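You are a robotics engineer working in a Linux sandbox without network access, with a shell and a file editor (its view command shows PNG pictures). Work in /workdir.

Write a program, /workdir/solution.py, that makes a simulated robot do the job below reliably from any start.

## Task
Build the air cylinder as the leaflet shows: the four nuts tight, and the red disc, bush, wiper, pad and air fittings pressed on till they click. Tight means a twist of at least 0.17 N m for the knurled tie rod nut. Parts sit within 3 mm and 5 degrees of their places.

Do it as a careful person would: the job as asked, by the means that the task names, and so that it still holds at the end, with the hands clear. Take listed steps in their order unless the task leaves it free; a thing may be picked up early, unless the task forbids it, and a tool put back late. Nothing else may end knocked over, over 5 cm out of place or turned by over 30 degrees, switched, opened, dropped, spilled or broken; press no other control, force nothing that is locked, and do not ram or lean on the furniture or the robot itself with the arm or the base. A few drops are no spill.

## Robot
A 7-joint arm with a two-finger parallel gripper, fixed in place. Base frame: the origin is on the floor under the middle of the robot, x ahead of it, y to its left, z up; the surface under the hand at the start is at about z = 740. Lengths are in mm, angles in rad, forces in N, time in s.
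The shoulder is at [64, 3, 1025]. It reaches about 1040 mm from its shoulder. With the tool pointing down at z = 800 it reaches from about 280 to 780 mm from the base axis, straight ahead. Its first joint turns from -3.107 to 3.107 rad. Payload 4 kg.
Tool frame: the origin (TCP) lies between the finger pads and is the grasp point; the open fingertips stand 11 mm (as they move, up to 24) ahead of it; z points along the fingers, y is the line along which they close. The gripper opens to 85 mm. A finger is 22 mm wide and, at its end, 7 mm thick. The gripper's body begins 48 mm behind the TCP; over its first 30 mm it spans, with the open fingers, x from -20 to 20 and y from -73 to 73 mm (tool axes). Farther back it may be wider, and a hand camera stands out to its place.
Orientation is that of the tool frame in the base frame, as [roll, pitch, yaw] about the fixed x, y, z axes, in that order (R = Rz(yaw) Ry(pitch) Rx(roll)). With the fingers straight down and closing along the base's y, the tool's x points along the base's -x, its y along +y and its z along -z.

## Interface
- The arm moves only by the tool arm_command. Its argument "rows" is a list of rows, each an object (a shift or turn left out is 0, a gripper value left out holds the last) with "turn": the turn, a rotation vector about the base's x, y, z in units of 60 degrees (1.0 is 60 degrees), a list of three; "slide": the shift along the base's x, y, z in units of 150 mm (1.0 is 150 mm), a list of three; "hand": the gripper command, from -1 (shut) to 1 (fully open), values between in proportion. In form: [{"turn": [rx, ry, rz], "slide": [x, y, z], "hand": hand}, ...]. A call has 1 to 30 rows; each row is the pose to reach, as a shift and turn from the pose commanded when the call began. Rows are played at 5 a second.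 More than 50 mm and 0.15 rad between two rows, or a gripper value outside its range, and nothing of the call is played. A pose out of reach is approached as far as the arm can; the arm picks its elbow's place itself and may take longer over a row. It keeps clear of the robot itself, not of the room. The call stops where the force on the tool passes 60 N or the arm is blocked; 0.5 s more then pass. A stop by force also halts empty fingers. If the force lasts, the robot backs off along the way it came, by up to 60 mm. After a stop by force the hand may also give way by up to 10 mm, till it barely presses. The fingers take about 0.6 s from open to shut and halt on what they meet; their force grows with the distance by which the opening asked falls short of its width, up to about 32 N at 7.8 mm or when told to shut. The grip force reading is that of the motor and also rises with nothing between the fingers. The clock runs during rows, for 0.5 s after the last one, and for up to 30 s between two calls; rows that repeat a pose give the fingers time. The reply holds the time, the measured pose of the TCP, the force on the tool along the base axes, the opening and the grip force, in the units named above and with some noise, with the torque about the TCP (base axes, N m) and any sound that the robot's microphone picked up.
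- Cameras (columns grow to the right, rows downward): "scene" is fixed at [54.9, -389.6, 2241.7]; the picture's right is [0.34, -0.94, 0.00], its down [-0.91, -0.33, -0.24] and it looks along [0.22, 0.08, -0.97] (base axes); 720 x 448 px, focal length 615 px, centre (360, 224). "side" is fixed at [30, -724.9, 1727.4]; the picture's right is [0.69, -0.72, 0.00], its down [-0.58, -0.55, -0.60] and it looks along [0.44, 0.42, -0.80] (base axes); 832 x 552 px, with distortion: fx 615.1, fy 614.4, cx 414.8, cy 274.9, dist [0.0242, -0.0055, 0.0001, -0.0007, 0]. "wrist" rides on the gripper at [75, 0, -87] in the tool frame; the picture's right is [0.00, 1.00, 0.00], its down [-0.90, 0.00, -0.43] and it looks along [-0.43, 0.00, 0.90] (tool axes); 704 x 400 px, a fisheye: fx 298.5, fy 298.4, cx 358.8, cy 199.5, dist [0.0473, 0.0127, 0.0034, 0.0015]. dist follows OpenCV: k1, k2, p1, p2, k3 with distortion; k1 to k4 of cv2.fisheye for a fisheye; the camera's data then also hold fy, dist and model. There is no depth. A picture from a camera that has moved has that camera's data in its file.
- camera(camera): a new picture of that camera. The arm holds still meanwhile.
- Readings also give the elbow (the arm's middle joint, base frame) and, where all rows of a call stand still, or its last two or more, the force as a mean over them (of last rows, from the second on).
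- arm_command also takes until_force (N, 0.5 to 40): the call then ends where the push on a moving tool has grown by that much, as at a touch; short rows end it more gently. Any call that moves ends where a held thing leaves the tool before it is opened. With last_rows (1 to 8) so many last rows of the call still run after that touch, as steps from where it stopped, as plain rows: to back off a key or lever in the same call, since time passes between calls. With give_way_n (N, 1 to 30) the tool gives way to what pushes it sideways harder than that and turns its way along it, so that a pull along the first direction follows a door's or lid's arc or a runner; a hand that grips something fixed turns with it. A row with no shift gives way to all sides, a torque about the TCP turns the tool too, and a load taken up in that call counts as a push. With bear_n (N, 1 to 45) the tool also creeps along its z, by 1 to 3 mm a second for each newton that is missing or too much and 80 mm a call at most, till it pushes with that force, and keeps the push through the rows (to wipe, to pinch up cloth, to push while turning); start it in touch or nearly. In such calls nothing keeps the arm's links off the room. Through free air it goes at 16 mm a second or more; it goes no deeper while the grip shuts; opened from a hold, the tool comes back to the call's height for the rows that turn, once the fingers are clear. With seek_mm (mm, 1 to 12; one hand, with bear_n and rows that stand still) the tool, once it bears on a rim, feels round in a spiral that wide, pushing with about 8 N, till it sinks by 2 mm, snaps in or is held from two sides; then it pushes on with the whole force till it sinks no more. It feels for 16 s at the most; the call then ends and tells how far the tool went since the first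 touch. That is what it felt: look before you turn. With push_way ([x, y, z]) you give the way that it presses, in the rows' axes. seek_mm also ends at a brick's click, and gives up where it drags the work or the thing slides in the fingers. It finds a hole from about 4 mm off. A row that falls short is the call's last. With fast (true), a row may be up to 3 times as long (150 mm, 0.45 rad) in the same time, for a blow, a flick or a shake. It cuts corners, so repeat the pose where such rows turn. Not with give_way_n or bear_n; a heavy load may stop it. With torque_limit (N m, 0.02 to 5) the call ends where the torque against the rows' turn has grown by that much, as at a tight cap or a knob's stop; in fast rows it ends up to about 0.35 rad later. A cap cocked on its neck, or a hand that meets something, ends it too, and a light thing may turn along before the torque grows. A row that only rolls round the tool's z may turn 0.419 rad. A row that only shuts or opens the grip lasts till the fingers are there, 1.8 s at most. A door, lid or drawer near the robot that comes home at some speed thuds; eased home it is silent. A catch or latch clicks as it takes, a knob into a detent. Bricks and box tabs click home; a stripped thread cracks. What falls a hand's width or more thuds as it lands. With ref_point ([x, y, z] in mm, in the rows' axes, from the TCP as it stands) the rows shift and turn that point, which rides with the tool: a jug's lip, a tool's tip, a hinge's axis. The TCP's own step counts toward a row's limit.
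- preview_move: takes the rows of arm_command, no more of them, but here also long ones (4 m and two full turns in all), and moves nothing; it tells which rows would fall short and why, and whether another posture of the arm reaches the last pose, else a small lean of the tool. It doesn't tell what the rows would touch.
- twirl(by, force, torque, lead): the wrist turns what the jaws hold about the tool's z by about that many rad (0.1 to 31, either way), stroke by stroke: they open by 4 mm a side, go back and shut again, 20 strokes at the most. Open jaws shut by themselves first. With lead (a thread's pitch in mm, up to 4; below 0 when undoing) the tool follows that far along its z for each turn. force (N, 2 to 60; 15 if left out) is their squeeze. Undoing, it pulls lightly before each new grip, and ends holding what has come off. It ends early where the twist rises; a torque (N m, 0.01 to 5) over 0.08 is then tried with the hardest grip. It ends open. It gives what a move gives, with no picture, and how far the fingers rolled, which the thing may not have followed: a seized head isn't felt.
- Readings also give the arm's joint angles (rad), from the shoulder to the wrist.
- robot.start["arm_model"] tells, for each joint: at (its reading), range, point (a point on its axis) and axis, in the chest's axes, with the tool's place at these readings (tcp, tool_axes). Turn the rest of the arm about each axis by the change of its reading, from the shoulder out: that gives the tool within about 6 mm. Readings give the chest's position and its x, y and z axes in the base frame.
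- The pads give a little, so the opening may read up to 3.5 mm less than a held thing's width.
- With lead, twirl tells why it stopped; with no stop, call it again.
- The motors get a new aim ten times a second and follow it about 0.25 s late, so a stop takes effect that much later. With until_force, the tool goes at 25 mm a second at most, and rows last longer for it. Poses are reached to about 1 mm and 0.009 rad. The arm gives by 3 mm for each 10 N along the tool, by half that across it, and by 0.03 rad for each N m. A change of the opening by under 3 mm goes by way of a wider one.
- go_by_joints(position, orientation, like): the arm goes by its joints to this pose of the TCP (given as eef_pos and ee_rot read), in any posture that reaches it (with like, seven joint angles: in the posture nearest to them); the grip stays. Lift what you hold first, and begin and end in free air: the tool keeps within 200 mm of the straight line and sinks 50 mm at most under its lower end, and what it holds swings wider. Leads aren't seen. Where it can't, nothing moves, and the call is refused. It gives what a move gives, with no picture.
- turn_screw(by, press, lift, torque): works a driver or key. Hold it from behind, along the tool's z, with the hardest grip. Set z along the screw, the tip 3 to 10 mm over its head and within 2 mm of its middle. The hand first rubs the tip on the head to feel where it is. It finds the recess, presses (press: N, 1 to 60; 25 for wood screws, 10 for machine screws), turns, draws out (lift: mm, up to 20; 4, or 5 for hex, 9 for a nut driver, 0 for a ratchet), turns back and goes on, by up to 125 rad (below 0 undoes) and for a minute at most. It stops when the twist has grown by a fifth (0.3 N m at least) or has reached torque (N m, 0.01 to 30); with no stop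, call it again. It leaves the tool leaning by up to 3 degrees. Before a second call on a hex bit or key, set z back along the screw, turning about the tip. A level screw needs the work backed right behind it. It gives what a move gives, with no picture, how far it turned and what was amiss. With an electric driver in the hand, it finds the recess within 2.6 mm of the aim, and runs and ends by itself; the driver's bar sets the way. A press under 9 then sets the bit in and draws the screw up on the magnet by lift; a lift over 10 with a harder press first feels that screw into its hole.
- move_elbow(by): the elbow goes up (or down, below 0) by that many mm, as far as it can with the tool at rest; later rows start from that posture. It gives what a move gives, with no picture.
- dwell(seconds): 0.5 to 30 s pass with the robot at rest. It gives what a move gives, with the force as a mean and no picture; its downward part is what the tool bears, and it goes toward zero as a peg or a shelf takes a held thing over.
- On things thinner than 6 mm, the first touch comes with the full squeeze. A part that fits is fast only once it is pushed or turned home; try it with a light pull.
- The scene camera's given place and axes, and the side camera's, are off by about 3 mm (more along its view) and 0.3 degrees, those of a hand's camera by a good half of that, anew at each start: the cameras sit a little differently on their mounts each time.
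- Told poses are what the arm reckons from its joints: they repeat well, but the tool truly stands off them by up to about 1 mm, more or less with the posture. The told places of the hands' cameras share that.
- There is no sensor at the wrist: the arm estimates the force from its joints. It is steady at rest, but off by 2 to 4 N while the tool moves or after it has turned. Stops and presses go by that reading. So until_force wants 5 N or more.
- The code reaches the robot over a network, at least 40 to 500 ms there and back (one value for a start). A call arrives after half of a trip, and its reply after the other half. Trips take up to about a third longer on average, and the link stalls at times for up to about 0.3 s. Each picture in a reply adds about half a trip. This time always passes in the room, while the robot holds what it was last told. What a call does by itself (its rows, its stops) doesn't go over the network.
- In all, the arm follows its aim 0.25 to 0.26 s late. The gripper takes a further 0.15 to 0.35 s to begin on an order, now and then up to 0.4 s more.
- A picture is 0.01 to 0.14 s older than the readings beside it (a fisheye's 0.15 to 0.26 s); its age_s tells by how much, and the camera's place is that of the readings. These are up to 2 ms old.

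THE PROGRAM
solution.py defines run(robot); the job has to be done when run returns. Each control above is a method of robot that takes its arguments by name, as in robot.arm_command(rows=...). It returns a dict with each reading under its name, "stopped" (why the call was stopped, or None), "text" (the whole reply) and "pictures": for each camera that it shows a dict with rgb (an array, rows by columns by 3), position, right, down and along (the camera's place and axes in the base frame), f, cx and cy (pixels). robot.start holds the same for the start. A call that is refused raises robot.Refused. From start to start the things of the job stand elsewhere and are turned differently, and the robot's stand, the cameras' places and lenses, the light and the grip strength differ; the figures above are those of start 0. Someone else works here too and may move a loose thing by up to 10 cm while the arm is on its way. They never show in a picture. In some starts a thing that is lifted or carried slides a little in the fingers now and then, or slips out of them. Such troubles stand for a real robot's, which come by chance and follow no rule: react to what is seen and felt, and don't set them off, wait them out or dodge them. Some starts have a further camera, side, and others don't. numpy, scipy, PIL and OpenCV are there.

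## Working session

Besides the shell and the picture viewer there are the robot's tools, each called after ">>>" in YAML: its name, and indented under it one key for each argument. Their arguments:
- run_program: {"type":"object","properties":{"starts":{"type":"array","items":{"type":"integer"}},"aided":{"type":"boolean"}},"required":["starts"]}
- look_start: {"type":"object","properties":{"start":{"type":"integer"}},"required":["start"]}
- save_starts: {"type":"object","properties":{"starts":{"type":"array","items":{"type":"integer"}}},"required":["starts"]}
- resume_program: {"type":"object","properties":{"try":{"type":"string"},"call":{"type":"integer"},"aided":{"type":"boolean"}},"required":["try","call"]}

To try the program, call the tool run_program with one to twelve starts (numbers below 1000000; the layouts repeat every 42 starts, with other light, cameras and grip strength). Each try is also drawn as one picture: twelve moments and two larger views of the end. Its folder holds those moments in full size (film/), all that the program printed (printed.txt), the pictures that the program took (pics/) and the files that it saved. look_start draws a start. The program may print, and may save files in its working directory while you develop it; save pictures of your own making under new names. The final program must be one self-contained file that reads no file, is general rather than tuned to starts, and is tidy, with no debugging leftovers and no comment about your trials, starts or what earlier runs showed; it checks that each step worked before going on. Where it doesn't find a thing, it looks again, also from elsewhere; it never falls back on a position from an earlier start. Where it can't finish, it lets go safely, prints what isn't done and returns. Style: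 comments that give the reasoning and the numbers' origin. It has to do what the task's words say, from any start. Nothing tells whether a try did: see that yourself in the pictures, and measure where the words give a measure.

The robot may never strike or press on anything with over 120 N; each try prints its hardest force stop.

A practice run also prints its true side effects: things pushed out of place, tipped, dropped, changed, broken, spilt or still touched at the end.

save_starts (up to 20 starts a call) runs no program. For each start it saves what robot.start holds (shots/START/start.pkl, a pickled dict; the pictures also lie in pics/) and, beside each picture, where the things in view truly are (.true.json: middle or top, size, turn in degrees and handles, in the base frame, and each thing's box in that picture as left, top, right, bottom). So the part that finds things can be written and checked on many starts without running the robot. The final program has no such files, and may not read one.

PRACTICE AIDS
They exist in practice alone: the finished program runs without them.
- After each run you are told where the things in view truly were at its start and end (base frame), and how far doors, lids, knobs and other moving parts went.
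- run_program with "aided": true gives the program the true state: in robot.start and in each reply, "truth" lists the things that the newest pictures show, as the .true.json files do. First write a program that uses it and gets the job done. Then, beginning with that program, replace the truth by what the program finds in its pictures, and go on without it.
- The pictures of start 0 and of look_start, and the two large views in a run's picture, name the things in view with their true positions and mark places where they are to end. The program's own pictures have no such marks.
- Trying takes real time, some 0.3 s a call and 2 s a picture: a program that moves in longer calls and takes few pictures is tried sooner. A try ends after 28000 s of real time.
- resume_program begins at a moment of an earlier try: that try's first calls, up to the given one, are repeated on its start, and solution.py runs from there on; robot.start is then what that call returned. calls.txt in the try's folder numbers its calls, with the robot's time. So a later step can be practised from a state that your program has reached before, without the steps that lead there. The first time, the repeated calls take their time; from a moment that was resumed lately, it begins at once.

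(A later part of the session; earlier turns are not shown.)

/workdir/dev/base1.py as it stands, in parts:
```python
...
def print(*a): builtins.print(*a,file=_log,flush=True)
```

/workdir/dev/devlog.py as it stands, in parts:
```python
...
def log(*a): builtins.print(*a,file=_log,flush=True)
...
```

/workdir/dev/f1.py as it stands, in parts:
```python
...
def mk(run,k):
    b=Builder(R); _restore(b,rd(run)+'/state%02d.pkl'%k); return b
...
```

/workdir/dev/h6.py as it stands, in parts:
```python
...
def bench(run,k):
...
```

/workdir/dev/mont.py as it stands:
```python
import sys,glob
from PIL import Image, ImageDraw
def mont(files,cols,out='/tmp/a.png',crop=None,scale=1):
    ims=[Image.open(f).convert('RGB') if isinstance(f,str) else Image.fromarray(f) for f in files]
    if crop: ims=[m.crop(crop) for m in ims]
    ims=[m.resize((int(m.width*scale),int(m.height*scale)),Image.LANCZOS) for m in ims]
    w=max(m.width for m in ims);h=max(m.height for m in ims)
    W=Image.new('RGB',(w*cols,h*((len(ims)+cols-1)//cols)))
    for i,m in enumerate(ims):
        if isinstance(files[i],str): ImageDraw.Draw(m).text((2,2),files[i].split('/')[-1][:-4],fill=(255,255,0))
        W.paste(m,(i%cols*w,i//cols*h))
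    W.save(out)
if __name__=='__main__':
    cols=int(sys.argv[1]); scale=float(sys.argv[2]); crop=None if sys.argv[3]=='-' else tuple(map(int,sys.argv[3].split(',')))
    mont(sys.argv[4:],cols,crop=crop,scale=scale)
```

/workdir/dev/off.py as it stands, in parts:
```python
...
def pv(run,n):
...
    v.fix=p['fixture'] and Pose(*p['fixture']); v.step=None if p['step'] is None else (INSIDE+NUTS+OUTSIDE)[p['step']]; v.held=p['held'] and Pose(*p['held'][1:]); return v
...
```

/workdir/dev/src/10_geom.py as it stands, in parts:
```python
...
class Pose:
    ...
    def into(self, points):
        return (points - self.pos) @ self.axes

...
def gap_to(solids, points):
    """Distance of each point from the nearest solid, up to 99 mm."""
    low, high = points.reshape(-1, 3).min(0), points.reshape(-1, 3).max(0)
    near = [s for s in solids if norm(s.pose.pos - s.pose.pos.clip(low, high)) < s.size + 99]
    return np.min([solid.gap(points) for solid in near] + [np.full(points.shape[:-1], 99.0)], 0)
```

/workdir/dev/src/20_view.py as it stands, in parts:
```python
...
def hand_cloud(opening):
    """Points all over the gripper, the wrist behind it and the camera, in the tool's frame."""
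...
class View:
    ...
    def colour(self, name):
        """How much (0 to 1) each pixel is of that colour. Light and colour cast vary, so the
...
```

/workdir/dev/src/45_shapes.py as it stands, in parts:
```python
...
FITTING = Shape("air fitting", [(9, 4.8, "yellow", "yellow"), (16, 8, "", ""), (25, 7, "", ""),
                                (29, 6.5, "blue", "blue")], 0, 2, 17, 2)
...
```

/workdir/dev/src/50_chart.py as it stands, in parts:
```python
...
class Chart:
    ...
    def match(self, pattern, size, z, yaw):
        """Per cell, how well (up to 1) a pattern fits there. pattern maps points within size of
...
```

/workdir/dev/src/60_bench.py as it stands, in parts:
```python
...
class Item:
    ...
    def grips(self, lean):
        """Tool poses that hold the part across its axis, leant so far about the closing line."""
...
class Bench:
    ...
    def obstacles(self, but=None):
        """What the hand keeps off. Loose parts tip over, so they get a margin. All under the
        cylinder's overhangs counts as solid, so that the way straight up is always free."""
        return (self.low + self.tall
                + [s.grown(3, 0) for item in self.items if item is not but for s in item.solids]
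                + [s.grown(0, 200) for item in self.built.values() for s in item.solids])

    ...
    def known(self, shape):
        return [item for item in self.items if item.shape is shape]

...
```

>>> run_program:
  starts: [0,3,4,14,31,11,2,5]
  aided: true

```text
start 0: the program ran to its end; ended at 1193 s after 563 calls; force stops 0; side effects: none; picture: runs/038_start0/film.png
truly, at the start (base frame, mm): barrel seal middle [516.0, -38.0, 747.0], turned -99.0 degrees; piston rod middle [268.0, -316.0, 756.0], turned 75.0 degrees; piston seal middle [521.0, 56.0, 752.0], turned -94.0 degrees; sensor ring middle [627.0, 125.0, 743.0], turned -98.0 degrees; cushion ring middle [299.0, 27.0, 743.0], turned -77.0 degrees; cylinder barrel middle [582.0, -301.0, 772.0], turned 68.0 degrees; cylinder head middle [667.0, -541.0, 758.0], turned -14.0 degrees; retaining disc middle [430.0, -15.0, 752.0], turned -93.0 degrees; knurled tie rod nut middle [289.0, -271.0, 751.0], turned 58.0 degrees; knurled tie rod nut middle [591.0, -208.0, 751.0], turned -5.0 degrees; knurled tie rod nut middle [331.0, -169.0, 751.0], turned 103.0 degrees; knurled tie rod nut middle [276.0, -496.0, 751.0], turned -140.0 degrees; rod bush middle [279.0, -355.0, 752.0], turned -71.0 degrees; rod wiper ring middle [331.0, 148.0, 744.0], turned -101.0 degrees; pressure pad middle [337.0, -39.0, 752.0], turned -15.0 degrees; air fitting middle [505.0, -355.0, 755.0], turned -68.0 degrees
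truly, at the end (base frame, mm): barrel seal middle [460.0, -200.0, 774.0], turned -74.0 degrees; piston rod middle [460.0, -200.0, 835.0], turned 169.0 degrees; piston seal middle [460.0, -200.0, 792.0], turned -98.0 degrees; sensor ring middle [460.0, -200.0, 799.0], turned -102.0 degrees; cushion ring middle [460.0, -200.0, 813.0], turned -123.0 degrees; cylinder barrel middle [459.0, -199.0, 808.0], turned 67.0 degrees; cylinder head middle [460.0, -215.0, 852.0], turned -91.0 degrees; retaining disc middle [460.0, -200.0, 806.0], turned -94.0 degrees; knurled tie rod nut middle [490.0, -230.0, 869.0], turned 61.0 degrees; knurled tie rod nut middle [490.0, -170.0, 869.0], turned -31.0 degrees; knurled tie rod nut middle [430.0, -230.0, 869.0], turned 57.0 degrees; knurled tie rod nut middle [430.0, -170.0, 869.0], turned -130.0 degrees; rod bush middle [460.0, -200.0, 866.0], turned -43.0 degrees; rod wiper ring middle [460.0, -200.0, 882.0], turned -104.0 degrees; pressure pad middle [460.0, -200.0, 903.0], turned -12.0 degrees; air fitting middle [459.0, -258.0, 863.0], turned -54.0 degrees

start 3: the program ran to its end; ended at 1266 s after 545 calls; force stops 0; side effects: none; picture: runs/038_start3/film.png
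truly, at the start (base frame, mm): barrel seal middle [577.0, -49.0, 742.0], turned -92.0 degrees; piston rod middle [295.0, -81.0, 808.0], turned 48.0 degrees; piston seal middle [503.0, 145.0, 751.0], turned -62.0 degrees; sensor ring middle [612.0, 215.0, 743.0], turned -70.0 degrees; cushion ring middle [411.0, 129.0, 750.0], turned -82.0 degrees; cylinder barrel middle [524.0, -341.0, 772.0], turned -91.0 degrees; cylinder head middle [595.0, -465.0, 758.0], turned 103.0 degrees; retaining disc middle [422.0, 39.0, 752.0], turned -93.0 degrees; knurled tie rod nut middle [312.0, 87.0, 751.0], turned -2.0 degrees; knurled tie rod nut middle [432.0, -34.0, 751.0], turned -49.0 degrees; knurled tie rod nut middle [276.0, -376.0, 751.0], turned 75.0 degrees; knurled tie rod nut middle [271.0, -453.0, 751.0], turned 62.0 degrees; rod bush middle [358.0, -238.0, 752.0], turned -129.0 degrees; rod wiper ring middle [435.0, 195.0, 752.0], turned -99.0 degrees; pressure pad middle [353.0, 218.0, 752.0], turned 115.0 degrees; air fitting middle [347.0, -328.0, 755.0], turned 91.0 degrees
truly, at the end (base frame, mm): barrel seal middle [460.0, -149.0, 774.0], turned -92.0 degrees; piston rod middle [460.0, -150.0, 835.0], turned 49.0 degrees; piston seal middle [460.0, -149.0, 792.0], turned -153.0 degrees; sensor ring middle [460.0, -150.0, 799.0], turned -75.0 degrees; cushion ring middle [460.0, -150.0, 813.0], turned -104.0 degrees; cylinder barrel middle [460.0, -149.0, 808.0], turned -92.0 degrees; cylinder head middle [460.0, -165.0, 852.0], turned -90.0 degrees; retaining disc middle [460.0, -150.0, 806.0], turned -93.0 degrees; knurled tie rod nut middle [430.0, -180.0, 869.0], turned 7.0 degrees; knurled tie rod nut middle [490.0, -120.0, 869.0], turned -119.0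 degrees; knurled tie rod nut middle [490.0, -180.0, 869.0], turned 85.0 degrees; knurled tie rod nut middle [430.0, -120.0, 869.0], turned 76.0 degrees; rod bush middle [460.0, -150.0, 866.0], turned -112.0 degrees; rod wiper ring middle [460.0, -150.0, 882.0], turned -105.0 degrees; pressure pad middle [460.0, -150.0, 903.0], turned 116.0 degrees; air fitting middle [460.0, -92.0, 778.0], turned 91.0 degrees

start 4: the program ran to its end; ended at 1180 s after 569 calls; force stops 0; side effects: none; picture: runs/038_start4/film.png
truly, at the start (base frame, mm): barrel seal middle [467.0, 566.0, 742.0], turned -44.0 degrees; piston rod middle [467.0, 140.0, 756.0], turned -7.0 degrees; piston seal middle [271.0, 648.0, 750.0], turned -43.0 degrees; sensor ring middle [321.0, 770.0, 743.0], turned -68.0 degrees; cushion ring middle [176.0, 517.0, 743.0], turned -37.0 degrees; cylinder barrel middle [773.0, 131.0, 772.0], turned -6.0 degrees; cylinder head middle [714.0, 271.0, 758.0], turned -54.0 degrees; retaining disc middle [311.0, 502.0, 752.0], turned -45.0 degrees; knurled tie rod nut middle [384.0, 236.0, 751.0], turned 50.0 degrees; knurled tie rod nut middle [269.0, 334.0, 751.0], turned 175.0 degrees; knurled tie rod nut middle [329.0, 394.0, 751.0], turned -170.0 degrees; knurled tie rod nut middle [634.0, 337.0, 751.0], turned 142.0 degrees; rod bush middle [544.0, 103.0, 752.0], turned 164.0 degrees; rod wiper ring middle [225.0, 495.0, 744.0], turned -46.0 degrees; pressure pad middle [392.0, 467.0, 752.0], turned -87.0 degrees; air fitting middle [556.0, 334.0, 755.0], turned 168.0 degrees
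truly, at the end (base frame, mm): barrel seal middle [466.0, 397.0, 774.0], turned -44.0 degrees; piston rod middle [467.0, 396.0, 835.0], turned -34.0 degrees; piston seal middle [467.0, 396.0, 792.0], turned -41.0 degrees; sensor ring middle [467.0, 396.0, 799.0], turned -33.0 degrees; cushion ring middle [467.0, 396.0, 813.0], turned 5.0 degrees; cylinder barrel middle [466.0, 396.0, 808.0], turned -8.0 degrees; cylinder head middle [477.0, 386.0, 852.0], turned -46.0 degrees; retaining disc middle [467.0, 396.0, 806.0], turned -58.0 degrees; knurled tie rod nut middle [509.0, 396.0, 869.0], turned 23.0 degrees; knurled tie rod nut middle [467.0, 354.0, 869.0], turned 164.0 degrees; knurled tie rod nut middle [467.0, 438.0, 869.0], turned 130.0 degrees; knurled tie rod nut middle [424.0, 396.0, 869.0], turned 119.0 degrees; rod bush middle [544.0, 103.0, 752.0], turned 164.0 degrees; rod wiper ring middle [225.0, 495.0, 744.0], turned -46.0 degrees; pressure pad middle [392.0, 467.0, 752.0], turned -87.0 degrees; air fitting middle [556.0, 334.0, 755.0], turned 168.0 degrees
Stopped: the rod bush is nowhere to be seen.
Not done: fit rod bush (1), fit rod wiper ring (1), fit pressure pad (1), fit air fitting (2).

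start 14: the program ran to its end; ended at 1616 s after 743 calls; force stops 0; side effects: none; picture: runs/038_start14/film.png
truly, at the start (base frame, mm): barrel seal middle [379.0, 599.0, 748.0], turned -40.0 degrees; piston rod middle [310.0, 345.0, 808.0], turned 139.0 degrees; piston seal middle [342.0, 683.0, 744.0], turned -47.0 degrees; sensor ring middle [293.0, 738.0, 743.0], turned -58.0 degrees; cushion ring middle [246.0, 524.0, 743.0], turned -50.0 degrees; cylinder barrel middle [620.0, 403.0, 772.0], turned 118.0 degrees; cylinder head middle [693.0, 292.0, 758.0], turned -37.0 degrees; retaining disc middle [313.0, 496.0, 752.0], turned -46.0 degrees; knurled tie rod nut middle [221.0, 479.0, 751.0], turned -47.0 degrees; knurled tie rod nut middle [455.0, 155.0, 751.0], turned -22.0 degrees; knurled tie rod nut middle [385.0, 284.0, 751.0], turned 3.0 degrees; knurled tie rod nut middle [815.0, 357.0, 751.0], turned 74.0 degrees; rod bush middle [717.0, 73.0, 752.0], turned 25.0 degrees; rod wiper ring middle [226.0, 640.0, 744.0], turned -77.0 degrees; pressure pad middle [152.0, 507.0, 752.0], turned -166.0 degrees; air fitting middle [530.0, 321.0, 755.0], turned 119.0 degrees
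truly, at the end (base frame, mm): barrel seal middle [467.0, 396.0, 774.0], turned -32.0 degrees; piston rod middle [467.0, 396.0, 836.0], turned 138.0 degrees; piston seal middle [467.0, 396.0, 792.0], turned -41.0 degrees; sensor ring middle [467.0, 397.0, 799.0], turned -62.0 degrees; cushion ring middle [467.0, 396.0, 813.0], turned -50.0 degrees; cylinder barrel middle [467.0, 396.0, 808.0], turned 119.0 degrees; cylinder head middle [477.0, 386.0, 852.0], turned -45.0 degrees; retaining disc middle [467.0, 396.0, 806.0], turned -42.0 degrees; knurled tie rod nut middle [467.0, 354.0, 869.0], turned -75.0 degrees; knurled tie rod nut middle [424.0, 396.0, 869.0], turned 143.0 degrees; knurled tie rod nut middle [467.0, 438.0, 869.0], turned -27.0 degrees; knurled tie rod nut middle [509.0, 396.0, 869.0], turned 66.0 degrees; rod bush middle [467.0, 397.0, 866.0], turned 28.0 degrees; rod wiper ring middle [467.0, 397.0, 882.0], turned -91.0 degrees; pressure pad middle [467.0, 396.0, 903.0], turned -168.0 degrees; air fitting middle [507.0, 356.0, 863.0], turned -77.0 degrees

start 31: the program ran to its end; ended at 1227 s after 546 calls; force stops 0; side effects: none; picture: runs/038_start31/film.png
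truly, at the start (base frame, mm): barrel seal middle [375.0, 574.0, 750.0], turned -42.0 degrees; piston rod middle [333.0, 280.0, 808.0], turned 49.0 degrees; piston seal middle [446.0, 614.0, 744.0], turned -24.0 degrees; sensor ring middle [365.0, 730.0, 743.0], turned -40.0 degrees; cushion ring middle [191.0, 546.0, 743.0], turned -64.0 degrees; cylinder barrel middle [672.0, 281.0, 772.0], turned 156.0 degrees; cylinder head middle [789.0, 148.0, 758.0], turned -92.0 degrees; retaining disc middle [311.0, 502.0, 752.0], turned -45.0 degrees; knurled tie rod nut middle [527.0, 497.0, 751.0], turned -12.0 degrees; knurled tie rod nut middle [206.0, 452.0, 751.0], turned -107.0 degrees; knurled tie rod nut middle [258.0, 354.0, 751.0], turned -112.0 degrees; knurled tie rod nut middle [412.0, 311.0, 751.0], turned 151.0 degrees; rod bush middle [328.0, 376.0, 752.0], turned 12.0 degrees; rod wiper ring middle [128.0, 515.0, 744.0], turned -42.0 degrees; pressure pad middle [460.0, 145.0, 752.0], turned -171.0 degrees; air fitting middle [576.0, 316.0, 755.0], turned 21.0 degrees
truly, at the end (base frame, mm): barrel seal middle [466.0, 396.0, 774.0], turned -41.0 degrees; piston rod middle [467.0, 396.0, 835.0], turned 48.0 degrees; piston seal middle [467.0, 396.0, 792.0], turned -19.0 degrees; sensor ring middle [467.0, 396.0, 799.0], turned -4.0 degrees; cushion ring middle [467.0, 396.0, 813.0], turned -111.0 degrees; cylinder barrel middle [467.0, 396.0, 808.0], turned 155.0 degrees; cylinder head middle [477.0, 386.0, 852.0], turned -45.0 degrees; retaining disc middle [467.0, 396.0, 806.0], turned -41.0 degrees; knurled tie rod nut middle [424.0, 396.0, 869.0], turned -38.0 degrees; knurled tie rod nut middle [509.0, 396.0, 869.0], turned -136.0 degrees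; knurled tie rod nut middle [467.0, 354.0, 869.0], turned -132.0 degrees; knurled tie rod nut middle [467.0, 438.0, 869.0], turned 52.0 degrees; rod bush middle [466.0, 396.0, 866.0], turned 11.0 degrees; rod wiper ring middle [466.0, 396.0, 882.0], turned -41.0 degrees; pressure pad middle [467.0, 396.0, 903.0], turned -170.0 degrees; air fitting middle [426.0, 437.0, 778.0], turned 170.0 degrees

start 11: the program ran to its end; ended at 1529 s after 562 calls; force stops 0; side effects: none; picture: runs/038_start11/film.png
truly, at the start (base frame, mm): barrel seal middle [474.0, -321.0, 747.0], turned -105.0 degrees; piston rod middle [190.0, -333.0, 756.0], turned -2.0 degrees; piston seal middle [563.0, -272.0, 750.0], turned -138.0 degrees; sensor ring middle [670.0, -249.0, 743.0], turned -157.0 degrees; cushion ring middle [440.0, -162.0, 743.0], turned -147.0 degrees; cylinder barrel middle [16.0, -499.0, 772.0], turned 110.0 degrees; cylinder head middle [164.0, -704.0, 758.0], turned -48.0 degrees; retaining disc middle [428.0, -241.0, 752.0], turned -139.0 degrees; knurled tie rod nut middle [223.0, -292.0, 751.0], turned 39.0 degrees; knurled tie rod nut middle [175.0, -264.0, 751.0], turned 94.0 degrees; knurled tie rod nut middle [206.0, -579.0, 751.0], turned -22.0 degrees; knurled tie rod nut middle [56.0, -718.0, 751.0], turned 7.0 degrees; rod bush middle [443.0, -415.0, 752.0], turned -124.0 degrees; rod wiper ring middle [523.0, -199.0, 744.0], turned -114.0 degrees; pressure pad middle [474.0, -76.0, 752.0], turned 17.0 degrees; air fitting middle [275.0, -454.0, 765.0], turned 137.0 degrees
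truly, at the end (base frame, mm): barrel seal middle [325.0, -396.0, 774.0], turned -85.0 degrees; piston rod middle [325.0, -396.0, 835.0], turned 127.0 degrees; piston seal middle [325.0, -396.0, 792.0], turned -145.0 degrees; sensor ring middle [325.0, -396.0, 799.0], turned -153.0 degrees; cushion ring middle [326.0, -396.0, 813.0], turned 169.0 degrees; cylinder barrel middle [325.0, -396.0, 808.0], turned 109.0 degrees; cylinder head middle [314.0, -406.0, 852.0], turned -135.0 degrees; retaining disc middle [325.0, -396.0, 806.0], turned -140.0 degrees; knurled tie rod nut middle [325.0, -354.0, 869.0], turned 39.0 degrees; knurled tie rod nut middle [368.0, -396.0, 869.0], turned 73.0 degrees; knurled tie rod nut middle [283.0, -396.0, 869.0], turned -29.0 degrees; knurled tie rod nut middle [325.0, -438.0, 869.0], turned 4.0 degrees; rod bush middle [325.0, -396.0, 866.0], turned -108.0 degrees; rod wiper ring middle [325.0, -396.0, 882.0], turned -119.0 degrees; pressure pad middle [325.0, -396.0, 903.0], turned 16.0 degrees; air fitting middle [275.0, -454.0, 765.0], turned 137.0 degrees
Stopped: the air fitting can't be reached.
Not done: fit air fitting (2).

start 2: the program ran to its end; ended at 1345 s after 545 calls; force stops 0; side effects: none; picture: runs/038_start2/film.png
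truly, at the start (base frame, mm): barrel seal middle [449.0, 428.0, 750.0], turned -45.0 degrees; piston rod middle [553.0, -20.0, 808.0], turned 129.0 degrees; piston seal middle [430.0, 511.0, 744.0], turned -45.0 degrees; sensor ring middle [376.0, 579.0, 743.0], turned -43.0 degrees; cushion ring middle [251.0, 372.0, 743.0], turned -76.0 degrees; cylinder barrel middle [865.0, -23.0, 772.0], turned -133.0 degrees; cylinder head middle [754.0, 130.0, 758.0], turned 2.0 degrees; retaining disc middle [382.0, 361.0, 752.0], turned -45.0 degrees; knurled tie rod nut middle [529.0, 82.0, 751.0], turned -128.0 degrees; knurled tie rod nut middle [423.0, 163.0, 751.0], turned -70.0 degrees; knurled tie rod nut middle [508.0, 384.0, 751.0], turned 121.0 degrees; knurled tie rod nut middle [370.0, 127.0, 751.0], turned 33.0 degrees; rod bush middle [427.0, 235.0, 752.0], turned 12.0 degrees; rod wiper ring middle [315.0, 325.0, 744.0], turned -62.0 degrees; pressure pad middle [259.0, 263.0, 752.0], turned -155.0 degrees; air fitting middle [625.0, -76.0, 755.0], turned 55.0 degrees
truly, at the end (base frame, mm): barrel seal middle [537.0, 255.0, 774.0], turned -45.0 degrees; piston rod middle [538.0, 255.0, 835.0], turned -158.0 degrees; piston seal middle [537.0, 255.0, 792.0], turned 23.0 degrees; sensor ring middle [537.0, 255.0, 799.0], turned -42.0 degrees; cushion ring middle [538.0, 255.0, 813.0], turned -121.0 degrees; cylinder barrel middle [537.0, 255.0, 808.0], turned -147.0 degrees; cylinder head middle [548.0, 244.0, 852.0], turned -46.0 degrees; retaining disc middle [538.0, 255.0, 806.0], turned -31.0 degrees; knurled tie rod nut middle [495.0, 255.0, 869.0], turned -141.0 degrees; knurled tie rod nut middle [537.0, 212.0, 869.0], turned -48.0 degrees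; knurled tie rod nut middle [537.0, 297.0, 869.0], turned 38.0 degrees; knurled tie rod nut middle [580.0, 255.0, 869.0], turned 17.0 degrees; rod bush middle [537.0, 255.0, 866.0], turned -1.0 degrees; rod wiper ring middle [537.0, 255.0, 882.0], turned -60.0 degrees; pressure pad middle [538.0, 255.0, 903.0], turned -155.0 degrees; air fitting middle [496.0, 296.0, 778.0], turned 55.0 degrees

start 5: the program ran to its end; ended at 1230 s after 545 calls; force stops 0; side effects: none; picture: runs/038_start5/film.png
truly, at the start (base frame, mm): barrel seal middle [541.0, 212.0, 748.0], turned -89.0 degrees; piston rod middle [267.0, -35.0, 808.0], turned 24.0 degrees; piston seal middle [517.0, 308.0, 752.0], turned -98.0 degrees; sensor ring middle [613.0, 367.0, 743.0], turned -81.0 degrees; cushion ring middle [360.0, 158.0, 743.0], turned -99.0 degrees; cylinder barrel middle [364.0, 33.0, 772.0], turned -51.0 degrees; cylinder head middle [644.0, -298.0, 758.0], turned -131.0 degrees; retaining disc middle [425.0, 185.0, 752.0], turned -90.0 degrees; knurled tie rod nut middle [589.0, -21.0, 751.0], turned 29.0 degrees; knurled tie rod nut middle [249.0, -204.0, 751.0], turned 74.0 degrees; knurled tie rod nut middle [364.0, 210.0, 751.0], turned -5.0 degrees; knurled tie rod nut middle [344.0, -191.0, 751.0], turned 161.0 degrees; rod bush middle [328.0, -265.0, 752.0], turned -66.0 degrees; rod wiper ring middle [339.0, 260.0, 744.0], turned -116.0 degrees; pressure pad middle [259.0, -140.0, 752.0], turned -23.0 degrees; air fitting middle [523.0, -198.0, 755.0], turned -24.0 degrees
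truly, at the end (base frame, mm): barrel seal middle [460.0, 0.0, 774.0], turned -167.0 degrees; piston rod middle [460.0, 0.0, 835.0], turned -6.0 degrees; piston seal middle [460.0, 0.0, 792.0], turned -96.0 degrees; sensor ring middle [460.0, 0.0, 799.0], turned -74.0 degrees; cushion ring middle [460.0, 0.0, 813.0], turned -51.0 degrees; cylinder barrel middle [460.0, 0.0, 808.0], turned -21.0 degrees; cylinder head middle [460.0, -15.0, 852.0], turned -91.0 degrees; retaining disc middle [460.0, 0.0, 806.0], turned -96.0 degrees; knurled tie rod nut middle [490.0, 30.0, 869.0], turned 28.0 degrees; knurled tie rod nut middle [430.0, 30.0, 869.0], turned 47.0 degrees; knurled tie rod nut middle [430.0, -30.0, 869.0], turned -25.0 degrees; knurled tie rod nut middle [490.0, -30.0, 869.0], turned 131.0 degrees; rod bush middle [460.0, 0.0, 866.0], turned -72.0 degrees; rod wiper ring middle [460.0, 0.0, 882.0], turned -116.0 degrees; pressure pad middle [460.0, 0.0, 903.0], turned -23.0 degrees; air fitting middle [460.0, 58.0, 778.0], turned -28.0 degrees
```

```bash
cd /workdir/dev
cat > sm <<'E'
#!/usr/bin/env python
# sm RUN : one compact line per job with anything unusual
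import sys,glob,re
for d in sorted(glob.glob('/workdir/runs/%s*'%sys.argv[1])):
    out=[];job='';pk=0;sn=0;tight=0;seen=0;pr=0
    for l in open(d+'/log.txt'):
        if l.startswith('JOB'):
            if pk>3: out.append('%s:%dpecks'%(job,pk))
            if seen>1: out.append('%s:%dseen'%(job,seen))
            if pr>1: out.append('%s:%dpress'%(job,pr))
            job=l.split()[1];pk=seen=pr=0
        elif re.match(r'  #\d+ 5  \[',l) and job and last.startswith(('  foot','P')): pk+=1; l='P'
        elif l.startswith('SETBACK'): out.append('%s:[%s]'%(job,l[8:].strip().replace('the arm did not get through ','').replace('; the commanded pose is now the measured one','')[:70]))
        elif 'NOTE' in l: out.append('%s:%s'%(job,'hold%d'%l.count('NOTE') if 'hold' in l else l.strip()[:40]))
        elif l.startswith('  seen'): seen+=1
        elif l.startswith('  pressed'): pr+=1
        if 'heard' in l:
            h=re.search(r"heard: ([^']*)",l).group(1); sn+=h.count('snap')
            if h!='snap': out.append('%s:%s'%(job,h))
        if 'leant on' in l: out.append(job+':LEANT')
        tight+='rose to the torque' in l
        last=l
    print(d.split('/')[-1],'snaps',sn,'tight',tight,' '.join(out)[:int(sys.argv[2]) if sys.argv[2:] else 700])
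E
chmod +x sm; ./sm 038
```

```text
038_start0 snaps 6 tight 4 1:hold2 23:5pecks
038_start11 snaps 4 tight 4 1:[(stopped in row 9: the held thing left the tool)] 1:hold2 23:NOTE shove inf None 23:[the air fitting can't be reached] 23:NOTE shove inf None 23:[the air fitting can't be reached] 23:NOTE shove inf None 23:[the air fitting can't be reached] 23:NOTE shove inf None 23:[the air fitting can't be reached] 23:NOTE shove inf None 23:[the air fitting can't be reached] 23:NOTE shove inf None 23:[the air fitting can't be reached] 23:NOTE shove inf None 23:[the air fitting can't be reached] 23:NOTE shove inf None 23:[the air fitting can't be reached] 23:NOTE shove inf None 23:[the air fitting can't be reached] 23:NOTE shove inf None 23:[the air fitting can't be reached]
038_start14 snaps 6 tight 4 0:hold2 0:[the barrel seal slipped out of the fingers] 0:55pecks 0:2seen 4:5pecks 7:[(stopped in row 10: the held thing left the tool)] 9:[(stopped in row 8: the held thing left the tool)] 9:[the tie rod nut could not be got between the fingers] 11:[(stopped in row 9: the held thing left the tool)] 21:5pecks
038_start2 snaps 6 tight 4 2:5seen 23:5pecks
038_start3 snaps 6 tight 4 7:[(stopped in row 7: the held thing left the tool)]
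038_start31 snaps 6 tight 4 23:5pecks
038_start4 snaps 1 tight 4 1:hold1 3:2seen 20:[the rod bush is not where it was] 20:[the rod bush is not where it was] 20:[the rod bush is not where it was]
038_start5 snaps 6 tight 4 1:hold1 3:2seen 21:5pecks
```

```bash
cd /workdir/dev; W=150 ./lf 038_start4 'JOB 20' 'zzz' | head -24; grep -n "pic" ../runs/038_start4/log.txt | awk -F'#' '{print $2}' | awk '$1>425' | head -5; W=150 ./lf 038_start11 'JOB 23' 'zzz' | head -14; W=150 ./lf 038_start14 'JOB 0' 'JOB 1' | grep -v ' 5 \[' | head -40
```

```text
JOB 20 fit rod bush after call 430 real 838
 #431 13 [544.3, 101.7, 871.6] y2.35 l-0.00 0.00 o 39.6 0.0 t 991.9 
 TRUTH [544.0, 103.0, 752.0] fix [-151.9 -261.6] foot 0.0 tilt 0 yaw 164.0
 recheck rod bush 1 [544.68 102.91 752.14] moved [ 0.35 1.16 -0. ] tilt 0.0 s 0.34 True
 find rod bush 0.51/0.34@544,102,11,0 0.39/0.25@548,100,12,79 0.34/0.31@547,100,11,179
SETBACK the rod bush is not where it was
 #433 2 [544.2, 101.7, 871.5] y2.35 l-0.00 0.00 o 39.6 0.1 t 994.0 
 #434 12 [505.6, -28.3, 949.0] y1.57 l0.00 -0.44 o 84.8 0.1 t 997.0 
 TRUTH [544.0, 103.0, 752.0] fix [-151.9 -261.6] foot 0.0 tilt 0 yaw 164.0
 #436 7 [618.9, 87.1, 949.1] y1.78 l-0.00 -0.44 o 84.8 0.1 t 999.2 
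 TRUTH [544.0, 103.0, 752.0] fix [-151.9 -261.6] foot 0.0 tilt 0 yaw 164.0
 #438 6 [479.4, 149.1, 949.4] y1.98 l-0.00 -0.45 o 85.2 0.1 t 1001.1 
 TRUTH [544.0, 103.0, 752.0] fix [-151.9 -261.6] foot 0.0 tilt 0 yaw 164.0
 find rod bush 0.73/0.63@544,101,11,0 0.20/0.34@545,105,12,179 0.18/0.00@499,371,22,79
 #440 7 [543.8, 101.9, 872.0] y2.09 l-0.00 -0.00 o 40.0 0.0 t 1005.1 
 TRUTH [544.0, 103.0, 752.0] fix [-151.9 -261.6] foot 0.0 tilt 0 yaw 164.0
 recheck rod bush 1 [545.89 99.94 752.14] moved [ 1.78 -2.04 0.01] tilt 0.0 s 0.13 True
 find rod bush 0.19/0.04@661,131,34,79 0.17/0.02@669,114,34,79 0.16/0.02@629,165,34,79
SETBACK the rod bush is not where it was
 #442 2 [543.8, 101.9, 872.2] y2.09 l-0.00 -0.00 o 40.0 0.0 t 1006.9 
 #443 10 [505.2, -28.2, 949.4] y1.58 l-0.00 -0.45 o 85.2 0.1 t 1009.5 
 TRUTH [544.0, 103.0, 752.0] fix [-151.9 -261.6] foot 0.0 tilt 0 yaw 164.0
 #445 7 [618.4, 86.7, 948.7] y1.78 l0.00 -0.45 o 85.2 0.0 t 1011.6 
 TRUTH [544.0, 103.0, 752.0] fix [-151.9 -261.6] foot 0.0 tilt 0 yaw 164.0
432 pic
435 pic
437 pic
439 pic
441 pic
JOB 23 fit air fitting after call 498 real 925
NOTE shove inf None
SETBACK the air fitting can't be reached
 #499 2 [324.1, -394.9, 983.0] y-0.79 l0.00 0.00 o 0.0 17.0 t 1176.1 
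 #500 13 [138.9, -445.8, 949.2] y0.25 l-0.00 -0.45 o 85.2 0.1 t 1179.7 
 TRUTH [275.0, -454.0, 765.0] fix [ 6. -75.9] foot 10.0 tilt 0 yaw 137.0
 #502 7 [277.4, -530.1, 949.0] y0.44 l0.00 -0.45 o 85.2 0.1 t 1182.3 
 TRUTH [275.0, -454.0, 765.0] fix [ 6. -75.9] foot 10.0 tilt 0 yaw 137.0
 #504 6 [305.3, -380.3, 949.4] y0.64 l-0.00 -0.45 o 85.2 0.1 t 1184.7 
 TRUTH [275.0, -454.0, 765.0] fix [ 6. -75.9] foot 10.0 tilt 0 yaw 137.0
 find air fitting 0.30/0.21@282,-465,3,47 0.22/0.00@229,-450,14,0 0.22/0.00@230,-451,14,0
 find air fitting 1.13/0.85@274,-453,24,0
NOTE shove inf None
SETBACK the air fitting can't be reached
JOB 0 fit barrel seal after call 44 real 117
 #45 15 [389.0, 608.1, 851.0] y0.79 l0.00 0.05 o 70.0 0.1 t 97.3 
 TRUTH [379.0, 599.0, 748.0] fix [ 81.1 205.5] foot -1.0 tilt 12 yaw -40.0
 recheck barrel seal 1 [378.95 599.55 748.06] moved [-0.42 0.34 0. ] tilt 12.0 s 0.86 False
 #47 4 [385.5, 605.9, 781.5] y0.79 l0.00 0.05 o 70.0 0.0 t 100.1 
 TRUTH [379.0, 599.0, 748.0] fix [ 81.1 205.5] foot -1.0 tilt 12 yaw -40.0
 recheck barrel seal 2 [379.22 598.99 748.06] moved [ 0.27 -0.56 -0. ] tilt 12.0 s 0.75 False
 #49 4 until=6 [385.1, 605.1, 763.8] y0.79 l0.00 0.05 o 70.0 0.0 t 103.2 
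 #50 2 [385.2, 605.0, 763.9] y0.79 l0.00 0.05 o 57.8 36.2 t 104.7 
HELD barrel seal [-7.96 0. 18.24] pitch -0.158
 #51 4 [385.7, 606.0, 794.2] y0.79 l0.00 0.05 o 57.8 36.0 t 106.2 
 #52 11 [101.5, 598.8, 796.5] y1.05 l-0.00 -0.16 o 57.8 35.8 t 109.4 
 #53 9 until=6 [102.6, 599.2, 761.3] y1.05 l0.00 -0.16 o 57.8 36.1 t 112.1 stopped in row 9: FORCE 
 #54 2 [101.3, 599.4, 761.4] y1.05 l-0.00 -0.16 o 68.3 0.2 t 113.6 
 #55 2 [99.9, 596.7, 779.6] y1.05 l-0.00 -0.16 o 68.3 0.1 t 114.7 
 #56 4 [100.8, 594.6, 847.7] y1.05 l0.00 0.00 o 70.3 0.1 t 117.3 
 TRUTH [98.0, 595.0, 742.0] fix [-120.5 401.3] foot 0.0 tilt 0 yaw -25.0
 recheck barrel seal 1 [ 98.07 595.2 742.06] moved [-2.05 0.26 0. ] tilt 0.0 s 0.99 False
 #58 4 [97.8, 595.0, 776.9] y1.05 l0.00 0.00 o 70.3 0.1 t 120.0 
 TRUTH [98.0, 595.0, 742.0] fix [-120.5 401.3] foot 0.0 tilt 0 yaw -25.0
 recheck barrel seal 2 [ 97.98 594.9 742.06] moved [-0.1 -0.31 0. ] tilt 0.0 s 0.92 False
 #60 4 until=6 [98.0, 594.8, 759.4] y1.05 l0.00 0.00 o 70.3 0.2 t 122.5 
 #61 2 [98.1, 594.8, 759.8] y1.05 l0.00 0.00 o 57.8 35.8 t 124.0 
HELD barrel seal [ 0.06 0. 19.74] pitch 0.002
 #62 4 [97.6, 595.0, 789.7] y1.05 l0.00 0.00 o 57.8 35.8 t 125.5 
 #63 16 [467.3, 396.0, 899.6] y0.79 l0.00 -0.00 o 57.8 35.9 t 129.8 
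 TRUTH [467.0, 396.0, 884.0] fix [-0.2 -0.3] foot 141.0 tilt 2 yaw -27.0
 hold barrel seal | [-1.1 0.4 -0.2] -0.00 s=0.57 | [-0.1 0.2 2.7] 0.00 s=0.00 | [-0.1 -0. -3. ] -0.01 s=0.58 NOTENOTE
 #65 2 [466.2, 396.4, 893.9] y0.78 l-0.04 -0.01 o 57.8 36.4 t 131.3 
 #66 19 until=6 [466.8, 396.8, 801.4] y0.78 l-0.04 -0.01 o 57.8 36.1 t 135.8 
 #67 2 [466.5, 397.0, 803.7] y0.78 l-0.05 -0.00 o 57.8 36.5 t 136.9 
 #68 7 until=6 [466.7, 397.0, 793.1] y0.78 l-0.05 -0.00 o 57.8 35.5 t 138.9 stopped in row 7: FORCE 
 foot 36.3 [0.12 0.28]
 #124 4 until=6 [462.8, 394.4, 796.0] y0.79 l-0.03 -0.01 o 51.2 34.8 t 233.6 stopped in row 3: FORCE 
 foot 39.2 [-1.11 -4.18]
SETBACK the barrel seal slipped out of the fingers
 #125 2 [462.8, 394.4, 796.0] y0.79 l-0.03 -0.01 o 51.2 34.3 t 234.7 
 #126 2 [462.6, 394.7, 796.2] y0.79 l-0.05 -0.01 o 68.0 0.1 t 236.2 
 #127 6 [466.6, 396.6, 899.5] y0.79 l-0.05 -0.01 o 68.0 0.0 t 238.1 
 TRUTH [467.0, 396.0, 774.0] fix [-0.2 -0.3] foot 32.0 tilt 0 yaw -32.0
```

```bash
cd /workdir/dev; python mont.py 2 1 - ../runs/038_start4/p0432.png ../runs/038_start4/p0441.png ../runs/038_start11/p0503.png ../runs/038_start14/p0064.png; cat off.py | head -40; cat f1.py h6.py
```

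```text
import glob,pickle,json,sys,os,time
sys.path.insert(0,"/workdir/dev")
from PIL import Image
for _f in sorted(glob.glob('/workdir/dev/src/*.py')): exec(compile(open(_f).read(),_f,'exec'))
np.set_printoptions(precision=2,suppress=True,linewidth=200)
from mont import mont
log=print
def lv(f,mount=np.zeros(12)):
    p=pickle.load(open(f[:-4]+'.pkl','rb')); p['rgb']=np.array(Image.open(f[:-4]+'.png').convert('RGB')); v=View(p,Pose(*p['pose'][:2]),p['pose'][2],mount); v.truth=p.get('truth'); v.file=f; return v
NAMES={'barrel seal':SEAL,'piston rod':ROD,'piston seal':BLUE,'sensor ring':BROWN,'cushion ring':YELLOW,'cylinder barrel':BARREL,'cylinder head':HEAD,'retaining disc':RED,'knurled tie rod nut':NUT,'rod bush':BUSH,'rod wiper ring':WIPER,'pressure pad':PAD,'air fitting':FITTING}
def draw(view,items,centre=None,half=60,scale=4):
    c=np.round(view.project(items[0][1].out(UP*items[0][0].height/2) if centre is None else centre)).astype(int)
    M=np.array([[scale,0,scale*(half-c[0])],[0,scale,scale*(half-c[1])]],float)
    im=cv2.warpAffine(view.rgb.astype(np.uint8),M,(int(2*half*scale),)*2,flags=cv2.INTER_CUBIC)
    for s,p in items:
        for q in view.project(p.out(s.outline(p.into(view.pos))[0])):
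            cv2.circle(im,tuple(int(round(k)) for k in M@[*q,1]),1,(255,0,255),-1)
    return im

SURVEYS=[0,2,3,4,5,7,10,11,13,14,23,31]
def survey(d):
    if isinstance(d,int): d='019_start%d'%d
    V=[lv(f) for f in sorted(glob.glob('/workdir/runs/%s/p0*.png'%d))[:13]]
    m=np.r_[np.zeros(6),np.mean([v.offset for v in V],0)]
    T={}
    for v in V:
        v.remount(m)
        for t in v.truth or []: T[(t['name'],tuple(t['centre']))]=t
    return V,list(T.values())
def rd(run): return sorted(glob.glob('/workdir/runs/%s*'%run))[0]
def pv(run,n):
    f=rd(run)+'/p%04d.png'%n; p=pickle.load(open(f[:-4]+'.pkl','rb')); v=lv(f,p['mount'])
    v.fix=p['fixture'] and Pose(*p['fixture']); v.step=None if p['step'] is None else (INSIDE+NUTS+OUTSIDE)[p['step']]; v.held=p['held'] and Pose(*p['held'][1:]); return v
def pics(run): return [int(f[-8:-4]) for f in sorted(glob.glob(rd(run)+'/p[0-9]*.png'))]
from h6 import *
from h6 import _restore
class R:
    start=pickle.load(open('/workdir/shots/22/start.pkl','rb'))
def dense(opening):
    pts=[(x,*yz) for half,o in finger_prisms(opening) for x in np.linspace(-half,half,9) for a,b in zip(o,np.roll(o,1,0)) for yz in np.linspace(a,b,int(norm(b-a)/2.5)+1,endpoint=False)]
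    h=hand_cloud(opening); return np.r_[vec(*pts),h[h[:,2]<-71]]
def mk(run,k):
    b=Builder(R); _restore(b,rd(run)+'/state%02d.pkl'%k); return b
if __name__=='__main__':
  for run in ('030_start1','030_start10','030_start23','030_start31'):
    for k,s in ((4,INSIDE[4]),(5,INSIDE[5]),(6,INSIDE[6]),(20,OUTSIDE[0]),(21,OUTSIDE[1]),(21,OUTSIDE[3]),(21,OUTSIDE[4])):
        b=mk(run,k); P,o=b.fingertips(s); c=dense(o); S=b.bench.solids()
        print(run,s.shape.name,[round(float(min(gap_to(S,q.out(c)).min() for q in [p.backed(x) for x in range(0,46,5)]+[p.backed(45).shifted(UP*z) for z in range(0,80,5)])),1) for p in P])
from off import *
exec(open('devlog.py').read().split('STEPS=')[1].split('_insist=')[0].split('\n',1)[1])
class D(Builder):
    def __init__(s):
        s.jobs=[(None,st) for st in INSIDE+NUTS*3+OUTSIDE]
def bench(run,k):
    b=D(); _restore(b,rd(run)+'/state%02d.pkl'%k); return b.bench
if __name__=='__main__':
    b=bench('024_start14',3); b.items=[i for i in b.items if i.shape is not BROWN]
    P=[n for n in pics('024_start14') if n>162][:3]; V=[pv('024_start14',n) for n in P]; t0=time.time()
    b.find(b.chart(V,vec(398,461,b.z),(240,240)),BROWN,least=.7); print(time.time()-t0,[t for t in V[1].truth if 'sensor' in t['name']])
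```

View /tmp/a.png

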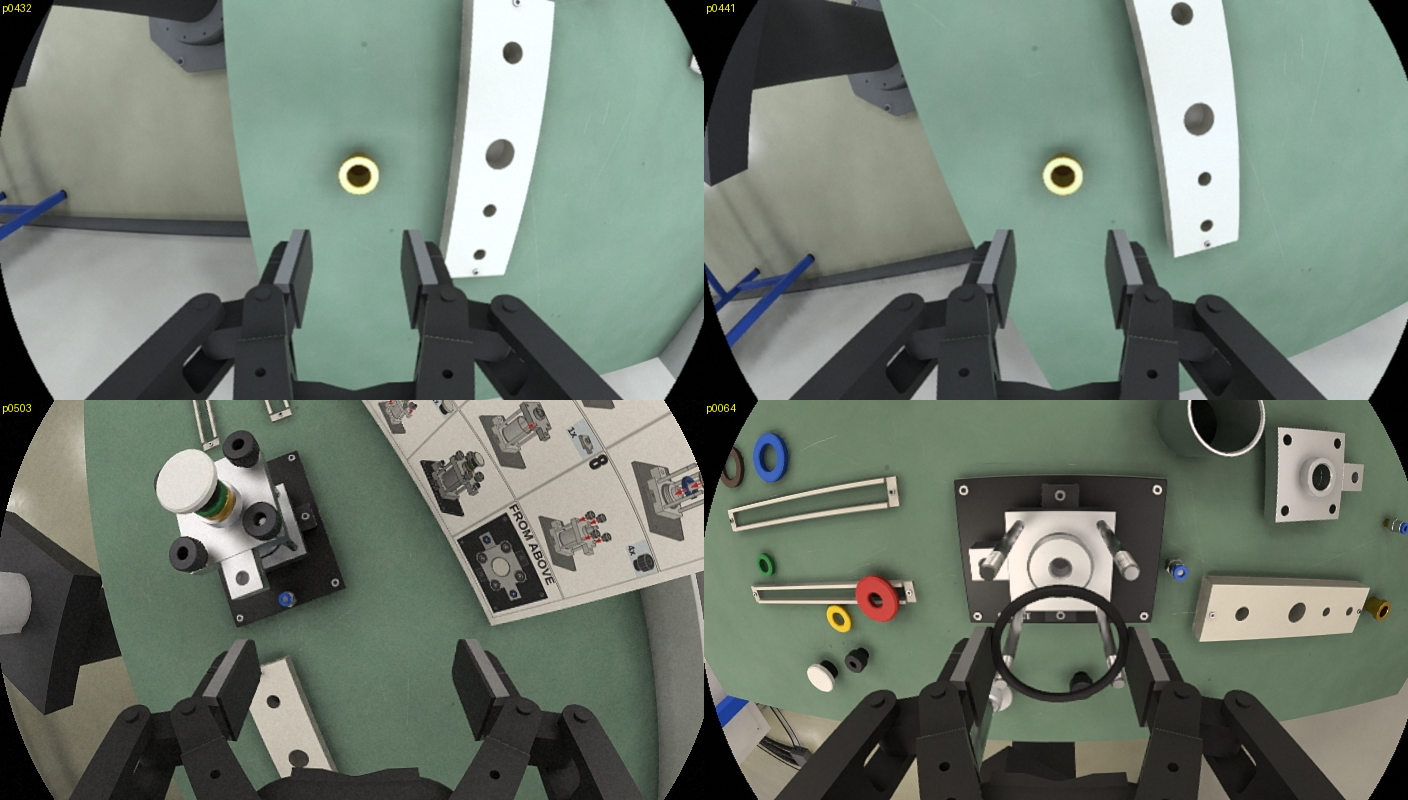

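```bash
cd /workdir/dev; sed -i "s/split('_insist=')/split('_T0=')/" h6.py; cat > t1.py <<'E'
from off import *
for n in (432,441):
    v=pv('038_start4',n); v.colour('yellow'); T=v._colours['tones']
    for x in range(336,352): print(x,v.rgb[176,x].astype(int),T[:,176,x],'%.2f'%v.colour('yellow')[176,x])
    print('block',v.rgb[100,500].astype(int),T[:,100,480])
E
python t1.py | tail -18
cat > t2.py <<'E'
from f1 import *
b=mk('038_start11',23)
for it in b.bench.known(FITTING):
    print(b.bench.fixture.into(it.middle))
    S=b.bench.obstacles(it)
    for lean in np.radians([0,15,27,39,-15,-27,-39]):
        print(round(lean,2),[(int(gap_to(S,t.out(hand_cloud(26))).min())) for t in it.grips(lean)])
    break
E
python t2.py
```

```text
block [243 252 251] [0.17 0.09 0.38]
336 [109 130 110] [ 0.04 -0.07 -0.2 ] 0.00
337 [117 131 100] [ 0.1  -0.15 -0.17] 0.18
338 [157 160 112] [ 0.17 -0.22  0.01] 1.00
339 [212 210 155] [ 0.2  -0.18  0.23] 0.85
340 [240 241 193] [ 0.19 -0.12  0.36] 0.25
341 [246 253 215] [ 0.17 -0.07  0.42] 0.02
342 [245 254 221] [ 0.16 -0.05  0.42] 0.00
343 [243 253 220] [ 0.16 -0.04  0.42] 0.00
344 [243 251 217] [ 0.17 -0.05  0.41] 0.00
345 [234 239 201] [ 0.18 -0.08  0.34] 0.05
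346 [187 183 143] [ 0.22 -0.14  0.09] 0.52
347 [112 102  62] [ 0.28 -0.31 -0.38] 1.00
348 [70 57 21] [ 0.36 -0.58 -0.85] 1.00
349 [65 54 20] [ 0.36 -0.66 -0.99] 0.82
350 [64 54 22] [ 0.35 -0.62 -1.  ] 0.79
351 [62 51 20] [ 0.36 -0.62 -1.03] 0.75
block [238 245 247] [0.17 0.09 0.39]
[-139.99 -161.79   14.5 ]
0.0 [34, 33, 34, 36, 40, 44, 48, 44, 40, 36, 34, 33, 34, 33, 34, 36, 40, 44, 48, 44, 40, 36, 34, 33]
0.26 [34, 34, 36, 39, 43, 47, 52, 47, 43, 39, 36, 34, 34, 33, 33, 33, 35, 38, 43, 38, 35, 33, 33, 33]
0.47 [34, 34, 35, 35, 37, 42, 47, 41, 37, 35, 35, 34, 34, 35, 34, 33, 35, 38, 42, 38, 35, 33, 34, 35]
0.68 [32, 29, 28, 29, 30, 33, 40, 33, 30, 19, 21, 29, 32, 36, 35, 35, 37, 40, 44, 40, 37, 35, 35, 36]
-0.26 [34, 33, 33, 33, 35, 38, 43, 38, 35, 33, 33, 33, 34, 34, 36, 39, 43, 47, 52, 35, 30, 29, 27, 34]
-0.47 [34, 35, 34, 33, 35, 38, 42, 38, 35, 33, 34, 35, 34, 34, 35, 35, 37, 40, 40, 23, 4, 5, 5, 30]
-0.68 [32, 36, 35, 35, 37, 40, 44, 40, 37, 35, 35, 36, 32, 13, 13, 13, 13, 13, 17, 15, -4, -7, -9, 27]
```

```bash
cd /workdir/dev; sed -i 's/^for it in b.bench.known(FITTING):/for it in b.bench.known(FITTING)[::-1]:/' t2.py; sed -i 's/    break/    for t in list(it.grips(.47))+list(it.grips(-.47)): print("%d/%d/%d"%(gap_to(S,t.out(hand_cloud(26))).min(),gap_to(S,b.links(t)).min(),b.posture(t) is not None),end=" ")\n    break/' t2.py; python t2.py
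```

```text
[  5.29 -76.05  24.5 ]
0.0 [-12, -15, -16, -12, -18, -20, -20, -20, -19, -13, -11, -11, -12, -12, -12, -12, -18, -20, -20, -20, -19, -13, -11, -14]
0.26 [-14, -16, -14, -10, -12, -16, -19, -23, -23, -21, -12, -12, -9, -10, -10, -15, -23, -23, -19, -16, -13, -12, -12, -12]
0.47 [-5, -2, -5, -10, -12, -12, -17, -22, -29, -29, -20, -17, -14, -17, -18, -24, -29, -24, -20, -15, -12, -12, -12, -10]
0.68 [-5, -2, -4, -10, -12, -11, -14, -21, -29, -37, -31, -29, -25, -25, -29, -32, -32, -24, -19, -12, -12, -12, -12, -9]
-0.26 [-15, -17, -15, -15, -23, -23, -19, -16, -13, -12, -12, -10, -5, -2, -4, -10, -12, -16, -19, -23, -23, -21, -13, -15]
-0.47 [-25, -25, -25, -24, -29, -24, -20, -15, -12, -12, -12, -10, -5, -2, -5, -10, -12, -12, -17, -22, -29, -29, -20, -25]
-0.68 [-32, -31, -29, -32, -32, -24, -19, -12, -12, -12, -12, -9, -5, -2, -4, -10, -12, -11, -14, -21, -29, -37, -31, -29]sed: -e expression #1, char 78: unknown option to 's'
```

```bash
cd /workdir/dev; F=1 W=150 ./lf 038_start14 '#68 ' '#130 ' | sed -e 's/ y0.7. l/ l/' -e 's/ t [0-9.]*//' | awk 'NR<14 || NR%6==0'; grep -h -A12 "JOB 0" ../runs/038*/log.txt >/dev/null; for d in ../runs/038*; do grep -E "^  foot " $d/log.txt | awk '{printf "%s ",$2} END{print ""}'; done
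```

```text
 #68 7 until=6 [466.7, 397.0, 793.1] l-0.05 -0.00 F [-1.1, 0.7, 2.7] o 57.8 35.5 stopped in row 7: FORCE 
 foot 36.3 [0.12 0.28]
 #69 5 [466.8, 396.9, 792.8] l-0.03 -0.01 F [-2.0, -0.1, 5.7] o 57.8 35.7 
 #70 5 [466.8, 396.9, 792.7] l-0.03 -0.01 F [-1.4, -0.7, 7.3] o 57.8 35.5 
 #71 5 [466.6, 396.2, 792.8] l-0.03 -0.01 F [-0.6, -0.3, 6.2] o 57.8 36.0 
 #72 5 [466.5, 396.9, 792.8] l-0.03 -0.01 F [-3.4, -2.9, 8.1] o 57.8 35.8 
 #73 5 [465.8, 396.9, 792.7] l-0.03 -0.01 F [-0.4, -1.4, 7.5] o 57.8 35.4 
 #74 5 [466.6, 396.3, 792.8] l-0.03 -0.01 F [-2.6, -0.5, 5.7] o 57.8 36.1 
 #75 5 [466.4, 396.7, 792.9] l-0.03 -0.01 F [-2.8, -3.2, 6.7] o 57.8 35.7 
 #76 5 [466.3, 395.8, 792.9] l-0.03 -0.01 F [-0.2, 1.5, 5.1] o 57.8 35.9 
 #77 5 [466.6, 396.4, 792.8] l-0.03 -0.00 F [-4.6, -1.6, 6.8] o 57.8 35.9 
 #78 5 [465.7, 397.0, 793.0] l-0.04 -0.01 F [1.3, -1.6, 6.0] o 57.8 35.8 
 #79 5 [466.7, 396.3, 792.8] l-0.03 -0.01 F [-3.6, 1.1, 5.8] o 57.8 35.7 
 #84 5 [466.5, 396.1, 792.8] l-0.03 -0.01 F [-0.4, 2.3, 5.6] o 57.8 35.9 
 #90 5 [467.1, 397.2, 794.0] l-0.03 -0.01 F [-5.7, -1.6, 9.0] o 57.8 36.2 
 #96 5 [467.0, 397.3, 793.8] l-0.04 -0.01 F [-1.9, -4.8, 8.3] o 57.8 35.8 
 #102 5 [466.3, 396.3, 793.0] l-0.04 -0.02 F [2.6, 3.4, 4.6] o 57.8 35.6 
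 #108 5 [466.8, 396.7, 793.1] l-0.03 -0.01 F [-5.0, 2.9, 6.5] o 57.8 36.2 
 #114 5 [468.4, 398.6, 794.7] l-0.05 -0.00 F [-2.3, -3.2, 9.2] o 57.8 35.6 
 #120 5 [466.0, 397.1, 793.2] l-0.04 -0.02 F [5.0, -0.2, 6.6] o 57.8 35.9 
SETBACK the barrel seal slipped out of the fingers
 TRUTH [467.0, 396.0, 774.0] fix [-0.2 -0.3] foot 32.0 tilt 0 yaw -32.0
34.6 27.7 96.2 96.4 96.3 95.2 44.8 94.3 125.6 125.3 125.4 125.4 118.3 141.8 155.3 117.4 111.4 25.7 
33.6 29.0 96.0 96.4 95.9 94.6 44.3 94.2 125.2 125.9 126.0 125.3 117.9 147.9 142.0 155.0 
36.3 39.2 27.0 95.9 96.1 147.6 96.2 148.4 94.7 44.5 94.2 125.4 125.5 130.0 125.6 125.5 117.6 148.0 141.9 155.0 111.6 25.5 
34.0 26.7 95.8 95.9 95.8 94.2 44.7 94.0 125.5 125.4 125.6 125.3 117.5 147.7 142.0 154.5 116.4 112.0 26.2 
32.3 27.0 95.9 95.7 96.2 94.6 44.8 94.2 125.4 125.5 125.4 125.7 117.9 141.6 154.1 111.6 25.8 
39.6 34.6 27.3 95.6 95.8 96.3 148.6 95.3 44.6 94.1 125.6 125.5 125.7 125.5 118.1 147.6 142.4 154.7 117.0 111.9 26.0 
32.5 25.6 96.4 95.8 95.9 95.1 44.7 94.0 125.3 125.5 125.2 125.5 
39.4 32.4 35.8 23.0 96.0 96.3 148.1 95.4 94.1 44.4 94.1 125.3 125.4 125.7 125.3 126.9 119.7 148.3 142.0 154.1 117.2 112.2 25.6 
```

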